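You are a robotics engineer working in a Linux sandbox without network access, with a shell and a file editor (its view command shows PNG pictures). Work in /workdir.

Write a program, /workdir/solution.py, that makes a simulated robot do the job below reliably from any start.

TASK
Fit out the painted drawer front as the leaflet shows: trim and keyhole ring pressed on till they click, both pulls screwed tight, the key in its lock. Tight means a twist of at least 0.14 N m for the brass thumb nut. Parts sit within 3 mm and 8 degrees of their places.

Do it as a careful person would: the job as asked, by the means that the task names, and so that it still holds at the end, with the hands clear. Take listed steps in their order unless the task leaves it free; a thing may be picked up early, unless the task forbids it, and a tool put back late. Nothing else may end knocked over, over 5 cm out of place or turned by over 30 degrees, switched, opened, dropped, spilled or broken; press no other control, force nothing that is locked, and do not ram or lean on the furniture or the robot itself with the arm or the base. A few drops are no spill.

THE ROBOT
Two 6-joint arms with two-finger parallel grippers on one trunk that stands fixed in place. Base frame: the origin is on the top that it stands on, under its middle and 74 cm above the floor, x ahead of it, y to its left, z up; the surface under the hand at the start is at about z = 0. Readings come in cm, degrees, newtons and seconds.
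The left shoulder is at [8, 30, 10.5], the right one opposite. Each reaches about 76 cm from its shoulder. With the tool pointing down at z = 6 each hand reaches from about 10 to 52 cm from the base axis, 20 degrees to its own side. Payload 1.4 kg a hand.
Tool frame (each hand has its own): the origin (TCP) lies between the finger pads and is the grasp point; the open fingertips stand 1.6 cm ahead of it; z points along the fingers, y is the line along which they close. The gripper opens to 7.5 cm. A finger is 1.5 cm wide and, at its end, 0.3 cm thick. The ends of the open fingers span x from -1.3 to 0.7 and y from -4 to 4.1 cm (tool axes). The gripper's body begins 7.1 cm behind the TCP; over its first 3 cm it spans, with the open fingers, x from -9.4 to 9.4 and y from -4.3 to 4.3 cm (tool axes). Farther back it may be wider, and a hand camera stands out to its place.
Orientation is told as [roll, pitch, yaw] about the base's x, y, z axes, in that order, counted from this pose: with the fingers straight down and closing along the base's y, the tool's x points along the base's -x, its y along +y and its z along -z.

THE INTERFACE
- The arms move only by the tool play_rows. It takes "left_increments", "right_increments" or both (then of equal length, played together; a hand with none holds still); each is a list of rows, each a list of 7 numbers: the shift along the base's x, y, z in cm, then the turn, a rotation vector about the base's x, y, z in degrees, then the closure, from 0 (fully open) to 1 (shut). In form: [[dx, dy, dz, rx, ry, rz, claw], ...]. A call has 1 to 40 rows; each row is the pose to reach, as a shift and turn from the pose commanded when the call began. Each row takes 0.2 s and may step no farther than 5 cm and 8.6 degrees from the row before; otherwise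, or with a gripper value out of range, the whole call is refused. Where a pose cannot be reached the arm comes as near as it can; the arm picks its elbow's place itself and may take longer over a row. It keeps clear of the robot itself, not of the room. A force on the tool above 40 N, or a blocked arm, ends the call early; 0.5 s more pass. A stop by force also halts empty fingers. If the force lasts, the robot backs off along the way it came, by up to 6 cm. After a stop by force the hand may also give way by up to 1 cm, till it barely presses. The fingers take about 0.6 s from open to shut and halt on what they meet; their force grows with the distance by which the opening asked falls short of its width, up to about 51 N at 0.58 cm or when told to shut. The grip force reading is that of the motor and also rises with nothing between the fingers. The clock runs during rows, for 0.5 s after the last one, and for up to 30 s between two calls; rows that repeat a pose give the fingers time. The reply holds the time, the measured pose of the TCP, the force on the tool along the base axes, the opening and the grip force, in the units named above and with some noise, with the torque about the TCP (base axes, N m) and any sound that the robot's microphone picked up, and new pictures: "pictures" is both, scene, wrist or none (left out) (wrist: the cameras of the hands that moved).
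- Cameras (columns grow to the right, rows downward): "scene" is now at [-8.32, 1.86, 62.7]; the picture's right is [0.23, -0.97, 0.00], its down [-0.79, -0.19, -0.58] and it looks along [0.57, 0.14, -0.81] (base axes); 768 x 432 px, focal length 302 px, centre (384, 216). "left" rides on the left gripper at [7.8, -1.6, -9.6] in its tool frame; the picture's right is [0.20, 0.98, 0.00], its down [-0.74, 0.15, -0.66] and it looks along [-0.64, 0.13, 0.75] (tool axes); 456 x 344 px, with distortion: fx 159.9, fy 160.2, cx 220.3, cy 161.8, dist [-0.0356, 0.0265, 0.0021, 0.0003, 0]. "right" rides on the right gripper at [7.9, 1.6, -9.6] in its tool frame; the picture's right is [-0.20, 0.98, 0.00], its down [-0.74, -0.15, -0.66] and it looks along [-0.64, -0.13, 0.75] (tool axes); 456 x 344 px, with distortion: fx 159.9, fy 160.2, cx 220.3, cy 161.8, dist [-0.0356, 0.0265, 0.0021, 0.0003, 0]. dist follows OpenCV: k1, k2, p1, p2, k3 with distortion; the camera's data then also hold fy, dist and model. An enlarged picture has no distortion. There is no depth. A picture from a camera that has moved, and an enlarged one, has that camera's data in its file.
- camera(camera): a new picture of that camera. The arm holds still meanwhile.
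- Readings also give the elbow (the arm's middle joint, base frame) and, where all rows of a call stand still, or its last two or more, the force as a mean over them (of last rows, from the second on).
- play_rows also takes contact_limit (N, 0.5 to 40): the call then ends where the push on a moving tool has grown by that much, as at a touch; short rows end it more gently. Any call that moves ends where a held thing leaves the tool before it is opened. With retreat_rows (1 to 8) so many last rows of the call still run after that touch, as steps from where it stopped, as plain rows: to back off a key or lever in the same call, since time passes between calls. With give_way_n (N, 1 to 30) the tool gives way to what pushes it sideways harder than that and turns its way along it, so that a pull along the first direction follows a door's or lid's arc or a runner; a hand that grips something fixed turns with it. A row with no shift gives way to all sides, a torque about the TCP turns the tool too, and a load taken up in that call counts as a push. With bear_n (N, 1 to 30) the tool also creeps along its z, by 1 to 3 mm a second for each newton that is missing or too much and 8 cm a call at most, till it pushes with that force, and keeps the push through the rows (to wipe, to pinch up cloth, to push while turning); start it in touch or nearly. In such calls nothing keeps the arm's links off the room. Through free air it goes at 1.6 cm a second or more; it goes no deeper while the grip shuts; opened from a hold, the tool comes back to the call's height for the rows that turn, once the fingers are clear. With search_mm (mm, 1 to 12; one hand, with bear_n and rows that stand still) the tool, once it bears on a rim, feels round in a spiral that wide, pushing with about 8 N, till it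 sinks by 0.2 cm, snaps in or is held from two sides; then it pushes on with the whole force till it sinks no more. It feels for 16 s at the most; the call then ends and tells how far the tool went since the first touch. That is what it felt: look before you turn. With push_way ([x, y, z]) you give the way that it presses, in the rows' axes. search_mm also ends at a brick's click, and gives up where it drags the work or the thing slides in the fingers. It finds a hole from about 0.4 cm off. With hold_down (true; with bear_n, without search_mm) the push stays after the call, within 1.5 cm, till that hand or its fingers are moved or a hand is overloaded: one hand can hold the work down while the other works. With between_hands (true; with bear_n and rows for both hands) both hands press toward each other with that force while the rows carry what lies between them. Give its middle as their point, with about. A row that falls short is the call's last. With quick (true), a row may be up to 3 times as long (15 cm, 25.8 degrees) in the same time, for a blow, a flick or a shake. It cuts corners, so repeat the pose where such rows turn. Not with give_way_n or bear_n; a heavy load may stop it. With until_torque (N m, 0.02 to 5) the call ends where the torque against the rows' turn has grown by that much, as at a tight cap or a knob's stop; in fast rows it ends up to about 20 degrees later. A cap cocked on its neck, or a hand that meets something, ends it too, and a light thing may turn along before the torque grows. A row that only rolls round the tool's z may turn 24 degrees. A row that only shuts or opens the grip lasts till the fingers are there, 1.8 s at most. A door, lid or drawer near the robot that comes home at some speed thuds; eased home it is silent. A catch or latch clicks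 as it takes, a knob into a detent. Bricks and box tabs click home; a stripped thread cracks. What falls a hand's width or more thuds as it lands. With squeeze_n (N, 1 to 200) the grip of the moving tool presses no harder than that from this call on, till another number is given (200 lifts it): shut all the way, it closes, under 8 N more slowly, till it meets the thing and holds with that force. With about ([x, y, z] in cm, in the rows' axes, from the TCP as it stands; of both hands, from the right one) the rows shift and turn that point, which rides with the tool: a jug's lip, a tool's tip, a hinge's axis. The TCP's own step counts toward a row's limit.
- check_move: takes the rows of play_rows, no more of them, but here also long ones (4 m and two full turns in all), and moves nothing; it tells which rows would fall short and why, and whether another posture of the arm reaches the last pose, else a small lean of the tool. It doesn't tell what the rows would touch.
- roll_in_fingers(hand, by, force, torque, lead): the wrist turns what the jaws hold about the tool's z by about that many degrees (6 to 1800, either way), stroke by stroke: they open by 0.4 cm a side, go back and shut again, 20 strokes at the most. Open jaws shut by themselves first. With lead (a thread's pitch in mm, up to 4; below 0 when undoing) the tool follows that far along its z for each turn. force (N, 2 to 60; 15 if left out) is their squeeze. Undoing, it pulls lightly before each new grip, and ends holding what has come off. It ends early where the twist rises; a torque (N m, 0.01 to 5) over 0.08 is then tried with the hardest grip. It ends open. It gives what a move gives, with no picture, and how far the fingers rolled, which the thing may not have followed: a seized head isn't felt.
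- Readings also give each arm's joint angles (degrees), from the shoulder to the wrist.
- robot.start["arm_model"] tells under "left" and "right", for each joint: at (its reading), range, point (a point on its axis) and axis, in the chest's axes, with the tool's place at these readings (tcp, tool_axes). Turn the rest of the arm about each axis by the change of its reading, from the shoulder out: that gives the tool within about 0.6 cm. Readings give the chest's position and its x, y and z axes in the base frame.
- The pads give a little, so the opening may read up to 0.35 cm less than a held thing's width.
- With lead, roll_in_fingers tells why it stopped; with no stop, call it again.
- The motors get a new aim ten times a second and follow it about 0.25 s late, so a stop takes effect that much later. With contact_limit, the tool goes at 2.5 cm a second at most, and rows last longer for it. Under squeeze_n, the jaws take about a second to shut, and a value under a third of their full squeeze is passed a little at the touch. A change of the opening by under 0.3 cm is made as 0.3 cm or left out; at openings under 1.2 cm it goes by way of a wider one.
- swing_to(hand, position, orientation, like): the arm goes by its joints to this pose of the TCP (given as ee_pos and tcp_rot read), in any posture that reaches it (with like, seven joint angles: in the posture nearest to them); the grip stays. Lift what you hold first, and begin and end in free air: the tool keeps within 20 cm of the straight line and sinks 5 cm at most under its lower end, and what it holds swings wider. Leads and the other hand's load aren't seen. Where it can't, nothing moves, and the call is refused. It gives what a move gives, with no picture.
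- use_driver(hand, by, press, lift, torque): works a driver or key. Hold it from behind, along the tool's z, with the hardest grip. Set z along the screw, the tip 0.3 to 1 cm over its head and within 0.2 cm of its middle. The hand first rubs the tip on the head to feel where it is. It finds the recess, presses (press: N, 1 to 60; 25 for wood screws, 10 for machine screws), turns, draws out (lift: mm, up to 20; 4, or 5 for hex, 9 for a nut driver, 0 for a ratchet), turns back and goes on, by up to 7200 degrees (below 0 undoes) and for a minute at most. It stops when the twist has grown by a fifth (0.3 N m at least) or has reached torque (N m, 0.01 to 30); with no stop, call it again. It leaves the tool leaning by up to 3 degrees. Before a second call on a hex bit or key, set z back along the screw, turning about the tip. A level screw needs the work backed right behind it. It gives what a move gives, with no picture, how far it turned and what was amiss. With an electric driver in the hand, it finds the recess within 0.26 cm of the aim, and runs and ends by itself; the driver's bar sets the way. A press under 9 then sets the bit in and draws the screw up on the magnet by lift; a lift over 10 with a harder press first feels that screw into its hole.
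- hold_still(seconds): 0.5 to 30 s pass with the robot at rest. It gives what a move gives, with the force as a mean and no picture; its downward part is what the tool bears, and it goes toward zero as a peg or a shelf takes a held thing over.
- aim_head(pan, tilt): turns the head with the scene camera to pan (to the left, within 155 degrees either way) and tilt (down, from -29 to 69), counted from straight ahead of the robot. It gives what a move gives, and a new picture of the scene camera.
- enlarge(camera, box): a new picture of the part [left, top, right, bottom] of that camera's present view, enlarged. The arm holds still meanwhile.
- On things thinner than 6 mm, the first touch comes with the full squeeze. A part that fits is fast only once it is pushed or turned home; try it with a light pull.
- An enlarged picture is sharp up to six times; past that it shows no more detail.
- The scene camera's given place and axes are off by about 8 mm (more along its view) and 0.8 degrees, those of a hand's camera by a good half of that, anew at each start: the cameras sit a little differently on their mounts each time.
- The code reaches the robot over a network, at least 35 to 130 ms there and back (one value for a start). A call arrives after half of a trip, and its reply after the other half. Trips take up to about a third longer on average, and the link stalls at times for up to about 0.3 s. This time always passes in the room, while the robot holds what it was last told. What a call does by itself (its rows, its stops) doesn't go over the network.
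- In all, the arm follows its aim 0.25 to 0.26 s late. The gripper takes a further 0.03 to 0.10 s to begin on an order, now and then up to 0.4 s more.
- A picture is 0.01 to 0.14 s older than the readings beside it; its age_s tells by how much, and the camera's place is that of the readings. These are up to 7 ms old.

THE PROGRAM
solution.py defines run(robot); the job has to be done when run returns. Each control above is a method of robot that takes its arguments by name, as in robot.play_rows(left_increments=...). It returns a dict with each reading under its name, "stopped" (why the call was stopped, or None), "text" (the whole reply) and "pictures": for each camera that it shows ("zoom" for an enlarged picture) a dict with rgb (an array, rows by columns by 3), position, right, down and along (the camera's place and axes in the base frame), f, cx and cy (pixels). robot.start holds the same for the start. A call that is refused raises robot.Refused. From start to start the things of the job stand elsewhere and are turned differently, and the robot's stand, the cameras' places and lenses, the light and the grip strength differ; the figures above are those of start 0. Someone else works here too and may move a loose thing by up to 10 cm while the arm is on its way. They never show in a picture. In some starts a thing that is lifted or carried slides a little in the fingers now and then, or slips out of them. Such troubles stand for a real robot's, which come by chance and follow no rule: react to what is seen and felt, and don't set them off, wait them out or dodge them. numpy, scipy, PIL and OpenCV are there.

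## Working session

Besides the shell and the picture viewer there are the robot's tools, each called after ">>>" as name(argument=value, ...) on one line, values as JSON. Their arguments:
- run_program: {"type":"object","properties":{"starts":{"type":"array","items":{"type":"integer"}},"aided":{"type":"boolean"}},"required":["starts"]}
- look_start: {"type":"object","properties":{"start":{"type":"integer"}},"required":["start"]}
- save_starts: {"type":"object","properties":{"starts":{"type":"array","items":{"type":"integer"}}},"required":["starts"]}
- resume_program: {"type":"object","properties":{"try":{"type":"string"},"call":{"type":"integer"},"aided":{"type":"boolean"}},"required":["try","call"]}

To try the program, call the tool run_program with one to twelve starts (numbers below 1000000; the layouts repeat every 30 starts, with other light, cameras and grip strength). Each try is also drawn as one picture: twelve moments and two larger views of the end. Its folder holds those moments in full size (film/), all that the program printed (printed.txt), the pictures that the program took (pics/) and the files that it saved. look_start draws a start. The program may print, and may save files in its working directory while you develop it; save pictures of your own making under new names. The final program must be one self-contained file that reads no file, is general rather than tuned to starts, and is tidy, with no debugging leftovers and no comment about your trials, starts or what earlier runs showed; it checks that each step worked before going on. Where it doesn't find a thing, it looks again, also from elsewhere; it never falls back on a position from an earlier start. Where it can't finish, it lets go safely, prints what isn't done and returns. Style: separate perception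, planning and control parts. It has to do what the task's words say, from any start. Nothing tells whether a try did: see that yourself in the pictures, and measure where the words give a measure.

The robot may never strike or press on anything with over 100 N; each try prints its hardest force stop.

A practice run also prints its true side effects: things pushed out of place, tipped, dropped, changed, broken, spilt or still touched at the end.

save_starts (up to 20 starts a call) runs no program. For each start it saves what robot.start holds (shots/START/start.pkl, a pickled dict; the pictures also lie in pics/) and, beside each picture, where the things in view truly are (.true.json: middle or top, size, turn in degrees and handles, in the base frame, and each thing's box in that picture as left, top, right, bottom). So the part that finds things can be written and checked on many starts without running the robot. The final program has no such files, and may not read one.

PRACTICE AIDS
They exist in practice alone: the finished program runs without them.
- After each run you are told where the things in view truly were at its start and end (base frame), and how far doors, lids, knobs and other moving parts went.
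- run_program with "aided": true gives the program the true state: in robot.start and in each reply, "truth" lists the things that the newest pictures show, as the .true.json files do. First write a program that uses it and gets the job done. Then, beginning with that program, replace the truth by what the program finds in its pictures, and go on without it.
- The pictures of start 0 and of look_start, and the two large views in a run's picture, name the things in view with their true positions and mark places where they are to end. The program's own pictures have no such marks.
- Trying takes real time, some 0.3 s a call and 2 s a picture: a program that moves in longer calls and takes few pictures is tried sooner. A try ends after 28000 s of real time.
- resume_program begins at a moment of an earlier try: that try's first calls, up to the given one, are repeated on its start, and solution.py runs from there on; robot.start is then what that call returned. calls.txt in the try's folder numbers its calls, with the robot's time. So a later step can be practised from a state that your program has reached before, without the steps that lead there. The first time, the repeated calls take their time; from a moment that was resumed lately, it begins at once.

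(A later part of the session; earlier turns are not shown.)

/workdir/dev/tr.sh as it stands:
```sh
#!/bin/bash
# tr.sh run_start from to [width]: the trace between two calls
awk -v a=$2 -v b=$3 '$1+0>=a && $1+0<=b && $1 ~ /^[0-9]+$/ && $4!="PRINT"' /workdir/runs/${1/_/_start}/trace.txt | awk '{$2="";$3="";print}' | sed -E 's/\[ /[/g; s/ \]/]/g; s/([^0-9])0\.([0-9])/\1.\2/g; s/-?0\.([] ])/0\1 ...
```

```bash
cd /workdir && dev/tr.sh 020_1 624 741 175 | head -90; echo ......; dev/tr.sh 020_1 1575 1700 175 | head -50
```

```text
624 measure loc[-.18 .08 -.03 -.15 -.05 .19] m.70 -> bail [1.63 -13.45 .49] y-1 t0 q.61 d [.03 .05 -.01 -.16 -.27 -.91]
624 ===== thumb nut cpu 47 rss 220
624 plan thumb nut [23.74 26.35 -3.46] y59 t1 q.91 left cost 10.5 take [23.31 26.36 -1.68] y-1 l22 -> STOP [-16.24 -10.58 -2.98] y-60 t23 [-16.11 -10.81 -1.16] y-60 l0 2.1s
625 travel right [-3.51 -66.46 16.93] y-46 l25 miss [.09 -.06 .23] 8s
626 travel left [23.31 26.31 3.36] y-0 l22 miss [-.06 -.08 .14] 3s
628 measure loc[-.22 .22 -.15 .23 .51 .21] m.94 -> thumb nut [23.61 26.53 -3.41] y58 t1 q.85 d [-.13 .18 .05 .04 .49 -1.38]
628 plan thumb nut [23.61 26.53 -3.41] y58 t1 q.85 left cost 8.3 take [23.32 26.55 -1.65] y-2 l14 -> STOP [-16.16 -10.72 -3.12] y-60 t15 [-16.09 -10.84 -1.34] y-60 l0 2.1s
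631 measure loc[-.13 .13 -.11 .05 .3 .23] m.87 -> thumb nut [23.65 26.58 -3.45] y-0 t1 q.89 d [.04 .05 -.04 -.02 .07 1.84]
635 set_gap .00 [23.44 26.68 -1.57] y-0 l14 F[-.2 .3 3.3] M[-.05 .08 -.02] gap2.03 g53.6 s[0 -.02 .01]
638 watch loc[-.13 .06 -.14 .08 .36 -.06] m.98 dH [.07 .17 -.03 -.23 .59 -.04] m.79/.80
639 travel left [-16.11 -11.59 2.18] y-60 l2 miss [.11 -.04 .23] 7s
641 watch loc[.05 .32 -.29 .88 -.18 .68] m.73 dH [-.01 0 0 -.26 0 .06] m.80/.00 err [.12 -.46 3.14 -1.37 -.22 .77]
644 set_gap 3.00 [-16.2 -10.99 -1.19] y-60 l1 F[.4 -.4 -.4] M[.02 0 -.01] gap3.02 g.0 s[-.03 .03 -.02]
645 plan thumb nut [-16.16 -10.72 -3.52] y-60 t0 q1.00 left cost 4.4 take [-16.19 -10.67 -1.87] y-60 l0 -> seat [1.6 -10.3 1.1] y-30 t0 [1.56 -10.28 2.75] y-30 l0 .2s
646 travel left [-16.15 -10.73 3.16] y-60 l0 miss [.04 -.04 .02] 2s
648 measure loc[-.09 .14 -.13 .44 .09 -.02] m.71 -> thumb nut [-16.23 -10.54 -3.61] y-62 t0 q.81 d [-.07 .17 -.09 .22 -.05 -2.15]
648 plan thumb nut [-16.23 -10.54 -3.52] y-62 t0 q.81 left cost 4.2 take [-16.22 -10.5 -1.87] y-107 l0 -> seat [1.6 -10.3 1.1] y-30 t0 [1.56 -10.28 2.75] y-30 l0 .2s
649 travel left [-16.14 -10.77 3.54] y-107 l0 miss [.07 -.07 .24] 3s
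651 measure loc[.03 .27 -.1 .34 -.32 .28] m.67 -> thumb nut [-16.42 -10.68 -3.55] y-62 t0 q.82 d [-.19 -.13 -.03 -.56 -.11 .07]
651 plan thumb nut [-16.42 -10.68 -3.51] y-62 t0 q.82 left cost 4.1 take [-16.45 -10.62 -1.86] y-62 l0 -> seat [1.6 -10.3 1.1] y-30 t0 [1.56 -10.28 2.75] y-30 l0 .2s
652 travel left [-16.56 -10.71 3.38] y-63 l1 miss [-.12 .11 .14] 3s
654 measure loc[-.09 .15 -.13 .46 .15 .03] m.70 -> thumb nut [-16.24 -10.55 -3.57] y-63 t0 q.82 d [.19 .12 -.06 .35 -.04 -.84]
654 plan thumb nut [-16.24 -10.55 -3.52] y-63 t0 q.82 left cost 4.8 take [-16.29 -10.54 -1.87] y-18 l0 -> seat [1.6 -10.3 1.1] y-30 t0 [1.56 -10.28 2.75] y-30 l0 .2s
655 travel left [-16.14 -10.88 3.1] y-18 l0 miss [.08 -.22 -.16] 3s
658 measure loc[-.14 -.02 .07 -.08 -.1 -.2] m.66 -> thumb nut [-16.29 -10.52 -3.41] y-18 t0 q.76 d [-.06 .03 .1 -.05 -.18 .12]
662 set_gap .00 [-16.3 -10.55 -1.59] y-18 l0 F[.4 -.3 5.4] M[.04 -.01 -.01] gap2.09 g52.1 s[0 -.03 0]
665 watch loc[-.08 -.03 .02 -.11 -.05 .03] m.68 dH [.05 .15 -.02 -.41 .86 -.02] m.67/.66
666 travel left [1.85 -10.16 5.78] y78 l1 miss [.02 .01 .29] 4s
668 watch loc[.13 -.24 .09 -.35 -.32 -.29] m.69 dH [.01 .01 .01 .2 .2 -.01] m.75/.78 err [.18 .06 2.98 .49 -.21 -.15]
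671 watch loc[.01 -.04 .04 .05 -.23 -.06] m.63 dH [-.01 -.01 .04 .4 -.02 .01] m.73/.68 err [-.02 0 1.2 1.03 -.06 0]
672 sink [.04 -.16 .64 .72 -.03 0] F[-1.1 .6 4.5] M[.02 -.07 .01] gap2.07 g52.5 s[.11 .17 -.55]
673 follow 126 [-.35 .28 -.29 -4.59 4.96 125.72] F[.8 -2.1 1.7] M[.23 .15 .03] gap2.11 g51.9 s[-.56 1.19 -.51]
676 caught True [.01 -.18 0] span 234
677 set_gap 3.00 [1.47 -10.44 3.25] y-156 l4 F[.4 .1 .8] M[0 -.01 .01] gap2.98 g.1 s[0 .04 -.01]
678 set_gap 3.40 [1.48 -10.43 3.25] y-156 l4 F[.6 -.6 .7] M[-.01 .05 .01] gap3.38 g.1 s[-.01 .04 -.01]
679 roll 11 3.4 {'quick': True, 'free': True} miss [.03 .13 -.18 .08 .04 .35] F[1.1 -2.5 .9] M[.04 .01 -.03] gap3.38 g.1 s[0 0 0] None
681 height .561 m.78 loc[.13 -.2 .07 .09 -.79 .12] m.63
682 roll 14 1.9 {'quick': True} miss [-.12 -.12 -.18 .05 1.46 .21] F[-1.4 .6 .7] M[-.11 -.1 .02] gap2.11 g18.8 s[.21 .26 .05] None
683 set_gap 3.40 [1.57 -10.37 3.24] y-156 l1 F[.2 -1. .3] M[-.02 .01 .02] gap3.4 g.1 s[.17 .23 .05]
684 roll 11 3.4 {'quick': True, 'free': True} miss [.09 .29 .03 -.36 .24 .14] F[1.6 -1.4 .5] M[-.02 .01 .02] gap3.4 g.0 s[0 0 0] None
686 height .479 m.76 loc[.18 -.17 .1 .03 -.8 .25] m.64
687 roll 14 1.9 {'quick': True} miss [-.33 -.29 .09 .09 1.35 -.08] F[-.2 -2.2 3.1] M[-.02 .04 .02] gap2.11 g19.5 s[.32 .37 -.25] None
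688 set_gap 3.40 [1.48 -10.3 3.38] y-156 l1 F[.6 -1. 0] M[.01 .01 -.01] gap3.4 g.1 s[.15 .11 -.21]
689 roll 11 3.4 {'quick': True, 'free': True} miss [.21 -.07 -.27 -.4 .63 -.05] F[1.4 -1.2 .4] M[0 .01 0] gap3.4 g.0 s[0 0 0] None
691 height .414 m.78 loc[.23 -.15 .08 -.08 -.69 .18] m.60
692 roll 14 1.9 {'quick': True} miss [-.18 -.24 -.03 .02 1.18 -.07] F[1.6 -3.4 1.9] M[.04 .09 .07] gap2.07 g18.4 s[.1 .26 -.06] None
693 set_gap 3.40 [1.46 -10.37 3.2] y-156 l1 F[0 .3 .3] M[.03 .02 -.01] gap3.38 g.1 s[.1 .11 -.02]
694 roll 11 3.4 {'quick': True, 'free': True} miss [.15 .28 .05 -.61 .26 -.16] F[1.7 -1.4 -.1] M[0 .02 -.04] gap3.38 g.1 s[0 0 0] None
696 height .338 m.77 loc[.23 -.14 .08 -.09 -.68 .14] m.61
697 roll 14 1.9 {'quick': True} miss [-.14 -.23 .04 .58 .75 .15] F[1.5 -1.9 2.2] M[.02 .05 .07] gap2.09 g14.5 s[.03 .29 -.13] None
698 set_gap 3.40 [1.52 -10.45 3.2] y-156 l1 F[-.1 0 -.8] M[-.01 -.04 0] gap3.38 g.0 s[.02 .23 -.1]
699 roll 11 3.4 {'quick': True, 'free': True} miss [-.02 .14 -.18 -.04 .36 -.33] F[.2 -.1 -.1] M[-.02 -.01 -.02] gap3.38 g.1 s[0 0 0] None
701 height .282 m.79 loc[.21 -.16 .09 -.16 -.63 .14] m.64
702 roll 14 1.9 {'quick': True} miss [-.17 -.18 -.06 .04 1.05 .14] F[2.6 -2.4 .5] M[.03 .06 .1] gap2.09 g19.4 s[.09 .26 -.1] None
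703 set_gap 3.40 [1.37 -10.24 3.05] y-156 l2 F[.7 0 -1.] M[-.06 .01 -.01] gap3.38 g.0 s[.2 .03 -.08]
704 roll 11 3.4 {'quick': True, 'free': True} miss [.35 .07 -.08 -.37 .64 -.24] F[2. -.1 -.5] M[.02 .01 -.02] gap3.38 g.1 s[0 0 0] None
706 height .220 m.79 loc[.17 -.15 .06 -.01 -.62 .04] m.65
707 roll 14 1.9 {'quick': True} miss [-.14 -.17 .03 -.21 .87 .44] F[1.3 -3.1 1.1] M[-.09 -.05 .05] gap2.07 g18.2 s[.14 .26 -.12] None
708 set_gap 3.40 [1.42 -10.38 3.07] y-156 l1 F[-.6 -.8 1.2] M[-.01 0 .03] gap3.38 g.0 s[.22 .18 -.1]
709 roll 11 3.4 {'quick': True, 'free': True} miss [.15 .21 -.08 -.08 .22 -.13] F[1.3 -.1 -.5] M[.03 .02 0] gap3.38 g.1 s[0 0 0] None
711 height .143 m.80 loc[.2 -.13 .07 -.09 -.56 .17] m.66
712 roll 14 1.9 {'quick': True} miss [-.12 -.16 -.05 .5 .87 .16] F[.7 -.6 0] M[-.14 -.1 .04] gap2.11 g19.8 s[.09 .17 -.02] None
713 set_gap 3.40 [1.39 -10.3 2.9] y-156 l1 F[.4 -.1 .6] M[-.04 .03 .01] gap3.4 g.1 s[.21 .02 .02]
714 roll 11 3.4 {'quick': True, 'free': True} miss [.32 -.07 .03 .14 .55 -.21] F[2.5 -2. .4] M[0 -.01 -.02] gap3.4 g.1 s[0 0 0] None
716 height .079 m.82 loc[.19 -.14 .06 -.09 -.57 .11] m.66
717 roll 1 3.4 {'free': True} miss [-.02 -.01 -.01 .14 .3 -.11] F[.7 .2 .5] M[.01 -.02 0] gap3.4 g.1 s[0 0 0] None
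718 set_gap .00 [1.79 -10.45 3.] y78 l0 F[0 -.2 .4] M[-.02 -.11 .01] gap2.07 g51.6 s[-.23 .1 0]
719 follow -24 [-.09 .1 -.03 .62 -.75 -23.15] F[-1. .8 .4] M[-.05 .04 .07] gap2.07 g51.8 s[-.33 -.08 -.04]
720 follow -24 [.01 -.13 .03 .63 -.91 -24.02] F[2.5 -2.3 -.3] M[.28 .19 .05] gap2.07 g51.7 s[-.54 -.03 -.12]
721 follow -24 [-.12 -.02 0 1.06 -1.16 -24.17] F[2.1 .7 .6] M[-.14 0 .03] gap2.07 g52.0 s[-.64 -.04 -.18]
722 follow -24 [-.01 -.06 -.04 .45 -.61 -23.81] F[-.7 3.1 -.5] M[-.09 -.13 .1] gap2.07 g51.7 s[-.83 .07 -.18]
723 follow -24 [-.1 -.03 .02 .62 -1.05 -24.37] F[4.6 1. 1.9] M[-.37 .4 .07] gap2.07 g52.2 s[-.92 .22 -.24]
724 follow -24 [-.05 -.04 -.05 .45 -.83 -23.98] F[-.2 .1 -.9] M[.03 .11 .07] gap2.07 g51.9 s[-.99 .44 -.21]
725 follow -24 [-.03 -.12 .07 .21 -1.09 -23.26] F[4. -1. 3.8] M[-.09 .42 .12] gap2.03 g52.0 s[-1. .75 -.28]
726 follow -10 [-.05 .01 .05 0 -.84 -10.66] F[5.9 -2.4 2.1] M[.01 .71 .12] gap2.03 g52.4 s[-.95 .83 -.33]
727 follow -10 [-.11 .08 -.05 .52 -.53 -10.48] F[1.9 0 -.9] M[.11 .49 .08] gap2.03 g51.9 s[-.82 .83 -.28]
728 follow -24 [-.09 .03 .01 .85 -1.26 -23.85] F[5.7 -3.9 1.6] M[.45 .69 .1] gap2.03 g51.5 s[-.63 .94 -.27]
729 follow -22 [-.06 .2 -.07 1.31 -1.28 -22.65] F[1.8 -1.1 0] M[.28 .25 .07] gap2.03 g52.1 s[-.41 .84 -.16]
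729 tighten False idle .03
730 set_gap 3.40 [.99 -10.18 2.94] y-156 l4 F[-.2 -.3 .1] M[-.04 -.02 .01] gap3.44 g.0 s[-.31 .56 -.15]
731 roll 11 3.4 {'quick': True, 'free': True} miss [-.22 .6 0 .16 -1.02 -.23] F[1.1 -.5 -.7] M[.01 .01 -.03] gap3.44 g.2 s[0 0 0] None
733 height .025 m.81 loc[.2 -.13 .05 -.1 -.55 .14] m.64
734 roll 1 3.4 {'free': True} miss [.01 -.1 .03 -.29 -.34 .29] F[-.3 -.5 -.5] M[.02 -.01 0] gap3.44 g.1 s[0 0 0] None
735 set_gap .00 [1.77 -10.46 3.04] y78 l1 F[-2.8 1.6 -.6] M[-.13 -.12 .03] gap2.01 g51.8 s[-.18 .01 0]
736 follow -24 [-.08 -.06 -.02 .9 -.36 -21.95] F[.5 -.5 1.] M[.23 .28 .24] gap2.01 g51.9 s[-.27 -.02 -.04]
737 follow -10 [-.03 -.03 .01 .24 .02 -8.81] F[1.2 .7 -.1] M[.17 .17 .23] gap2.01 g52.0 s[-.31 -.03 -.07]
737 tighten True idle .03
738 set_gap 3.40 [1.55 -10.42 3.] y46 l1 F[-.9 .8 -.4] M[.03 .01 .03] gap3.42 g.1 s[-.21 -.17 -.06]
741 height .011 m.81 loc[.03 -.08 .01 -.06 .15 .26] m.65
741 ===== thumb nut cpu 58 rss 220
......
```

```bash
cd /workdir && for s in 1 4 5; do n=$(grep "===== key" runs/020_start$s/trace.txt | head -1 | awk '{print $1}'); echo "== $s $n"; dev/tr.sh 020_$s $n 9999 165 | grep -vE "travel|^ *[0-9]+ plan" | tail -22; done
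```

```text
== 1 453
1338 follow -24 [-.06 -.03 -.06 1.54 -.38 -24.43] F[4.3 2.3 1.8] M[-.45 .53 .06] gap2.05 g51.9 s[-1.13 -.44 -.15]
1339 follow -24 [-.14 -.04 -.03 1.14 -.14 -21.46] F[3.3 2.4 .6] M[-.42 .39 .36] gap2.07 g52.1 s[-1.09 -.27 -.12]
1339 tighten True idle .03
1340 set_gap 3.40 [1.25 16.08 2.68] y-60 l7 F[1.6 .4 -.5] M[-.01 0 .03] gap3.38 g.7 s[-.66 -.02 -.03]
1343 height .019 m.76 loc[-.32 .33 .07 .4 .49 -.13] m.63
1343 ===== key cpu 162 rss 233
1347 measure loc[-.2 .24 -.03 -.15 .36 -.2] m.80 -> key [20.57 -38.18 -2.04] y-4 t4 q.49 d [.27 .32 -.04 3.08 -1.69 -4.12]
1347 survey:
1351 survey:
1354 measure loc[-.09 .39 -.05 .08 .24 .14] m.67 -> key [20.37 -37.95 -2.] y-2 t6 q.56 d [-.24 .21 .04 3.01 2.36 1.38]
1359 set_gap .00 [20.36 -38.96 3.55] y88 l33 F[-1.6 .3 .8] M[.02 -.02 -.03] gap.42 g52.2 s[.07 .02 0]
1362 watch loc[-.04 .24 -.04 -.01 .25 -.15] m.76 dH [.01 -.21 -.01 -1.14 .26 .22] m.84/.00
1365 watch loc[-.05 .07 -.12 -.31 -.1 -.23] m.74 dH [.04 0 -.03 -.17 -.53 -.27] m.62/.72 err [.07 -.29 3.5 -1.12 -.24 -.11]
1368 watch loc[-.16 .1 -.02 -.1 .04 .03] m.71 dH [.01 .02 .04 .08 -.09 .08] m.55/.62 err [.03 .04 2.45 -.1 -.3 .07]
1369 sink [.25 .02 1.56 .01 -.38 .04] F[0 .7 -.6] M[.01 -.02 -.01] gap.42 g51.9 s[-.01 .01 -.16]
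1370 wriggle [.01 .03 -.35 .53 -.16 .01] F[-1.1 -1.2 -1.1] M[0 0 -.01] gap.42 g51.7 s[0 -.04 -.4]
1372 watch loc[-.03 .05 -.01 -.07 -.04 -.01] m.73 dH [-.02 .05 .01 .86 .32 .05] m.53/.53 err [.08 .19 1.24 1.36 -.2 .1]
1382 press 22 clicked False [.01 .01 -.88] F[-4.1 -9.1 18.8] M[-.22 .2 .01] gap.42 g52.1 s[.17 -.11 -7.3]
1384 set_gap 1.25 [.51 -.22 4.96] y90 l33 F[.4 -.9 .1] M[.06 .02 -.01] gap1.22 g.0 s[-.01 .02 .13]
1387 measure loc[-.07 .05 .01 .02 .17 -.03] m.69 -> key [.34 -.12 -1.1] y1 t1 q.59 d [-.06 -.12 .1 -.07 .78 .76]
1387 BACK OFF right F[-1.2 -2.7 -1.4] M[.03 .02 -.01] gap1.22 g.1 s[.12 .01 -.04]
1388 set_gap 2.22 [.43 -.26 8.19] y90 l32 F[.5 1. 1.] M[.03 0 -.02] gap2.2 g.0 s[.03 .05 .18]
== 4 432
1215 follow -24 [.03 -.09 0 .08 -1.05 -23.15] F[3.5 -.4 -.1] M[-.05 .21 .31] gap2.02 g56.8 s[-.38 .35 -.09]
1216 follow -10 [-.11 .02 -.04 .09 -.12 -9.19] F[-.1 -.7 1.4] M[-.05 -.2 .33] gap2.02 g57.0 s[-.26 .33 -.06]
1216 tighten True idle .04
1217 set_gap 3.40 [1.75 10.16 2.83] y-99 l3 F[.8 -.9 -.2] M[-.04 -.04 .01] gap3.42 g.0 s[-.43 .26 -.07]
1220 height -.014 m.79 loc[-.25 .41 .05 .75 .53 .03] m.65
1220 ===== key cpu 134 rss 216
1224 measure loc[-.01 .52 .16 .36 .04 .09] m.74 -> key [20.32 -38.21 -1.96] y-1 t4 q.62 d [.02 .29 .04 3.8 .06 -.91]
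1224 survey:
1227 measure loc[-.07 .4 .11 -.09 .05 .25] m.66 -> key [20.31 -38.21 -1.91] y-2 t5 q.48 d [-.01 0 .06 .87 .27 -1.11]
1232 set_gap .00 [20.32 -39.2 3.54] y89 l41 F[-.1 -.2 .5] M[-.01 -.01 .02] gap.41 g56.9 s[-.01 .02 -.03]
1235 watch loc[0 .14 .19 -.11 -.1 -.09] m.71 dH [-.1 -.08 -.04 -1.73 -.07 .08] m.69/.79
1238 watch loc[-.31 .19 -.07 -.21 -.02 .21] m.70 dH [0 .1 .02 1.09 .37 -.33] m.62/.73 err [-.02 -.45 3.04 -.1 1.42 .48]
1241 watch loc[.04 -.02 -.01 -.1 .07 -.1] m.70 dH [0 .05 0 .68 .12 .11] m.55/.67 err [.15 .03 2.71 .64 .22 -.34]
1244 watch loc[-.01 .03 -.02 -.02 .04 .02] m.70 dH [-.01 -.03 0 -.21 .05 .09] m.53/.62 err [.01 -.04 2.41 -.12 .15 -.22]
1245 sink [.07 .26 1.61 .42 -.19 -.17] F[.5 -.3 -.2] M[.01 -.05 0] gap.41 g56.7 s[-.04 -.18 -.13]
1246 wriggle [-.01 .03 -.61 .05 -.39 -.01] F[.5 -.9 -.5] M[.01 0 .01] gap.41 g57.2 s[0 -.24 -.1]
1248 watch loc[-.18 .1 -.02 -.06 .04 .15] m.69 dH [0 0 0 0 0 0] m.43/.50 err [-.01 .24 .95 .46 -.42 -.03]
1257 press 22 clicked False [.08 .16 -.58] F[-3. -12.2 19.9] M[-.17 .16 .01] gap.41 g57.6 s[.04 -.44 -7.34]
1259 set_gap 1.25 [.62 -.35 4.54] y90 l39 F[-.6 -.3 -.8] M[.02 .03 0] gap1.21 g.0 s[.03 -.06 -.09]
1262 measure loc[-.2 .11 -.09 -.13 .07 .14] m.62 -> key [.4 -.12 -1.02] y1 t2 q.57 d [0 -.12 .18 -1.55 -1.12 .83]
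1262 BACK OFF right F[-1.7 -4.3 -1.5] M[.04 0 .02] gap1.21 g.0 s[.03 .04 -.05]
1263 set_gap 2.21 [.37 -.18 7.89] y91 l38 F[.4 -.3 -1.4] M[0 .02 .02] gap2.21 g.0 s[.09 -.06 -.06]
== 5 441
1115 heed [0 0 0 0 0 0]
1119 watch loc[-.04 .14 -.09 .24 -.04 .01] m.73 dH [0 0 0 0 0 0] m.41/.42 err [.08 .57 2.23 .62 .25 -.23]
1122 watch loc[-.03 -.01 0 0 .02 -.12] m.72 dH [0 0 0 0 0 0] m.38/.39 err [-.05 .1 2.29 .53 .14 -.45]
1125 watch loc[.01 -.03 .01 .02 -.02 -.11] m.74 dH [0 0 0 0 0 0] m.37/.48 err [-.09 -.06 2.32 .12 .12 -.34]
1128 watch loc[0 -.01 .01 .04 -.02 -.03] m.75 dH [0 0 0 0 0 0] m.40/.44 err [.02 -.02 2.37 -.08 -.03 -.05]
1129 sink [.03 .04 2. -.15 -.29 .25] F[2.6 3.1 7.2] M[.04 .05 -.01] gap.41 g53.6 s[-.05 -.13 -.6]
1130 wriggle [-.02 -.17 -.02 .27 -.85 .26] F[-.6 1.7 6.9] M[.06 .01 -.01] gap.41 g53.8 s[-.01 .03 -1.19]
1132 watch loc[-.1 .06 .04 -.05 .07 .22] m.70 dH [-.01 .02 -.01 .11 .01 -.01] m.46/.46 err [.07 .01 2.03 .18 -1.11 .65]
1133 FEEL [-.04 -.02 -.12 -2.42 -.38 1.72] F[.9 1.6 8.4] M[0 .01 -.05] gap.41 g54.4 s[0 0 -1.2] {'stopped': None}
1135 watch loc[-.05 -.09 .08 -.31 -.02 .04] m.71 dH [0 -.15 .01 -1.79 .01 -.07] m.48/.52 err [.12 -.41 2.02 -4.36 -1.45 2.39]
1135 heed [0 0 0 0 0 0]
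1139 watch loc[-.04 .11 -.06 .14 0 -.02] m.71 dH [.04 -.5 .02 -6.04 -.51 -.23] m.44/.64 err [.09 .52 2. -4.07 -.09 -.94]
1142 watch loc[-.07 .04 .01 -.03 .01 .04] m.70 dH [0 0 0 0 0 0] m.37/.40 err [-.05 -.08 2.11 -.3 .26 .06]
1145 watch loc[0 -.02 0 -.04 -.02 -.02] m.70 dH [0 -.01 0 .08 .1 .01] m.45/.49 err [.05 .02 2.36 .16 -.17 .05]
1146 sink [.11 .01 1.87 .52 -.43 .08] F[-1. 3. 4.3] M[0 .01 -.02] gap.41 g53.8 s[-.05 .03 -.51]
1147 wriggle [-.07 -.02 -1.16 .13 .37 .09] F[.9 .3 -.2] M[-.02 .04 .04] gap.41 g54.0 s[.07 .03 .05]
1149 watch loc[-.05 .01 0 0 .03 .01] m.71 dH [0 0 0 0 0 0] m.40/.40 err [.03 .08 .7 .67 -.14 .23]
1154 press 22 clicked False [.04 .06 -.35] F[-1. 5.1 21.6] M[.18 .14 -.02] gap.41 g54.5 s[.09 -.06 -3.16]
1156 set_gap 1.25 [.21 .09 3.86] y90 l12 F[-.7 -.5 .3] M[-.01 .01 0] gap1.22 g.0 s[-.06 -.04 .4]
1159 measure loc[-.15 .12 -.03 -.02 0 .07] m.72 -> key [.5 -.08 -1.15] y0 t1 q.67 d [.1 -.08 .05 -.44 -.31 .43]
1159 BACK OFF right F[.1 .2 -.3] M[-.04 -.05 .01] gap1.22 g.0 s[-.11 -.06 -.01]
1160 set_gap 2.22 [.18 .16 7.15] y90 l12 F[.1 0 0] M[.02 -.03 .02] gap2.23 g.1 s[-.01 -.03 -.05]
```

```bash
cd /workdir && for s in 0 1 2 4 5 11 12 14 16 17; do echo "== $s"; grep -E "caught" -A6 runs/020_start$s/trace.txt | grep -E "caught|height|HEARD" | awk '{$2="";$3="";print}' | cut -c1-70 | tr '\n' '|' | cut -c1-700; echo; done; grep -c FINGERTIPS runs/020_start*/trace.txt | tr '\n' ' '; grep -h "press 3" runs/020_start*/trace.txt | awk '{print $7}' | sort | uniq -c
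```

```text
== 0
933   caught True [0. 0.02 0.04] span 234|938   height 0.493 m0.85 loc[ 0.02 0.31 -0. 0.67 0.16 -0.03] m0.69|

== 1
676   caught True [ 0.01 -0.18 -0. ] span 234|681   height 0.561 m0.78 loc[ 0.13 -0.2 0.07 0.09 -0.79 0.12] m0.63|792   caught True [-0.05 0.03 -0.01] span 234|797   height 0.497 m0.81 loc[-0.14 -0.14 -0.08 -0.05 0.25 0.05] m0.68|874   caught True [0.17 0.73 0.31] span 234|879   height 0.065 m0.79 loc[-0.29 -0.25 0.09 -0.14 0.62 -0.23] m0.62|983   caught True [ 0.1 -0.01 -0. ] span 240|988   height 0.512 m0.79 loc[ 0.23 -0.05 0.11 -0.01 -0.46 -0.12] m0.71|1289   caught True [ 0.12 -0.08 0.01] span 240|1294   height 0.524 m0.79 loc[ 0.28 -0.1 0.12 0.06 -0.43 -0.53] m0.71|

== 2
1594   caught True [-0. -0.02 0.06] span 240|1599   height 0.532 m0.79 loc[-0.04 -0.22 0.06 -0.48 0.16 0.12] m0.70|1679   caught True [-0.05 0.15 0.02] span 234|1684   height 0.461 m0.78 loc[-0.6 0.19 -0.07 0.22 0.76 -0.04] m0.81|1770   caught False [0.09 0.11 0.51] span 234|1772   HEARD None stopped in row 22 (right hand): the held thing left |1900   caught True [-0.08 -0.08 -0. ] span 246|1905   height 0.751 m0.82 loc[ 0.37 0.23 -0.06 0.15 -0.18 1.89] m0.46|

== 4
754   caught True [ 0.07 -0.07 0.03] span 240|759   height 0.524 m0.78 loc[ 0.28 0.28 0.07 0.56 -0.53 0.08] m0.76|856   caught True [-0.06 0.08 -0. ] span 102|861   height 0.581 m0.76 loc[ 0.07 -0.1 -0.04 -0.23 0.01 -0.21] m0.74|1036   caught True [0.02 0. 0.06] span 240|1041   height 0.514 m0.75 loc[ 0.29 0.11 0.04 0.01 -0.49 0.09] m0.72|1164   caught True [ 0.08 -0.04 0.01] span 240|1169   height 0.519 m0.78 loc[ 0.22 0.17 0.09 0.18 -0.5 0.18] m0.75|

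== 5
673   caught True [-0.11 0.03 0.05] span 234|678   height 0.546 m0.79 loc[-0.15 -0.1 0.01 -0.31 0.46 -0.29] m0.72|785   caught True [ 0.11 -0.18 -0.03] span 234|790   height 0.512 m0.76 loc[ 0.27 -0.3 -0.02 -0.33 -0.04 -0.08] m0.70|899   caught True [-0.05 -0.12 -0.01] span 240|904   height 0.499 m0.74 loc[-0.01 -0.38 0.12 -0.52 0.15 0.02] m0.65|1001   caught True [-0.01 -0.1 -0.05] span 240|1006   height 0.494 m0.77 loc[-0.02 -0.28 0.04 -0.01 0.17 -0.22] m0.69|

== 11
2139   caught True [ 0.03 0.18 -0.01] span 234|2144   height 0.490 m0.81 loc[-0.65 0.15 0. -0.27 0.24 0.21] m0.64|2195   caught True [0.15 0.13 0.01] span 234|2200   height 0.592 m0.44 loc[0. 0. 0. 0. 0. 0.] m0.37 LOST|

== 12
968   caught True [-0.04 -0.07 0.04] span 240|973   height 0.518 m0.82 loc[ 0.36 -0.31 0.19 -0.84 -0.5 0.14] m0.70|1158   caught False [0.14 0.03 0.36] span 234|1180   caught True [ 0.06 -0.1 0.03] span 234|1185   height 0.606 m0.56 loc[-0.1 0.03 -0.19 -0.61 0.2 0.18] m0.57|1286   caught False [0.12 0.18 0.49] span 240|1299   caught True [ 0.04 -0.08 0.16] span 240|1304   height 0.446 m0.53 loc[-0.09 -0.04 -0.21 0.05 0.38 0.11] m0.45|

== 14
719   caught True [-0.01 0.01 0. ] span 240|724   height 0.519 m0.78 loc[-0.48 0.06 -0.09 0.53 0.49 -0.31] m0.60|836   caught True [0.02 0.06 0.02] span 240|841   height 0.480 m0.81 loc[-0.39 0.1 -0.09 0.31 0.56 -0.04] m0.55|932   caught True [-0.05 0.07 0.03] span 240|937   height 0.574 m0.80 loc[ 0.12 -0.15 0.06 0.67 0.21 -0.07] m0.77|1035   caught True [ 0.03 -0.04 0. ] span 234|1040   height 0.580 m0.77 loc[-0.05 0.01 0.03 0.27 -0.03 0.06] m0.74|

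== 16
1595   caught True [-0.11 0.14 -0.04] span 234|1600   height 0.438 m0.80 loc[-0.67 0.51 -0.02 0.32 0.43 -0.19] m0.75|1704   caught True [-0.09 0.14 0.03] span 240|1709   height 0.560 m0.81 loc[ 0.14 -0.18 0.23 -0.84 -0.22 -0.42] m0.7|1791   caught True [-0.05 0.06 -0.04] span 234|1796   height 0.447 m0.78 loc[-0.67 0.51 -0.1 0.06 0.26 -0.04] m0.73|

== 17
790   caught True [0.13 0.06 0.01] span 234|795   height 0.413 m0.78 loc[ 0.02 0.17 -0.07 -0.02 0.38 0.23] m0.65|916   caught True [ 0.02 -0.01 -0.03] span 234|921   height 0.483 m0.74 loc[ 0.03 0.14 -0.03 0.11 0.19 0.14] m0.62|1016   caught True [-0.02 0.08 0.01] span 240|1021   height 0.516 m0.75 loc[-0.11 0.17 0. 0.54 0.03 0.27] m0.68|1133   caught True [ 0.02 0.06 -0. ] span 240|1138   height 0.551 m0.77 loc[-0.08 0.07 -0.01 0.49 0.02 -0.04] m0.69|

runs/020_start0/trace.txt:0 runs/020_start1/trace.txt:0 runs/020_start11/trace.txt:1 runs/020_start12/trace.txt:3 runs/020_start14/trace.txt:2 runs/020_start16/trace.txt:1 runs/020_start17/trace.txt:0 runs/020_start2/trace.txt:3 runs/020_start4/trace.txt:1 runs/020_start5/trace.txt:2      14 False
    104 True
```

```bash
cd /workdir && grep -h "HEARD" runs/020_start*/trace.txt | awk '{$1="";$2="";$3="";print}' | sed -E 's/[0-9]+(\.[0-9]+)?/N/g' | cut -c1-150 | sort | uniq -c | sort -rn | head -20
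```

```text
    109    HEARD snap
     10    HEARD None stopped in row N (right hand): the held thing left the tool; the commanded pose is now the measured one
      8    HEARD None stopped in row N (left hand): the held thing left the tool; the commanded pose is now the measured one
      7    HEARD None stopped in row N (right hand): the force on the tool passed its limit at N N (the readings are from after the stop); the commanded pose 
      5    HEARD thud
      4    HEARD pop
      2    HEARD None stopped in row N (left hand): it sank and bears again, or is held from two sides; the commanded pose is now the measured one
      1    HEARD None stopped in row N (right hand): it sank and bears again, or is held from two sides; the commanded pose is now the measured one
      1    HEARD None stopped in row N (left hand): the force on the tool passed its limit at N N (the readings are from after the stop); the commanded pose i
```

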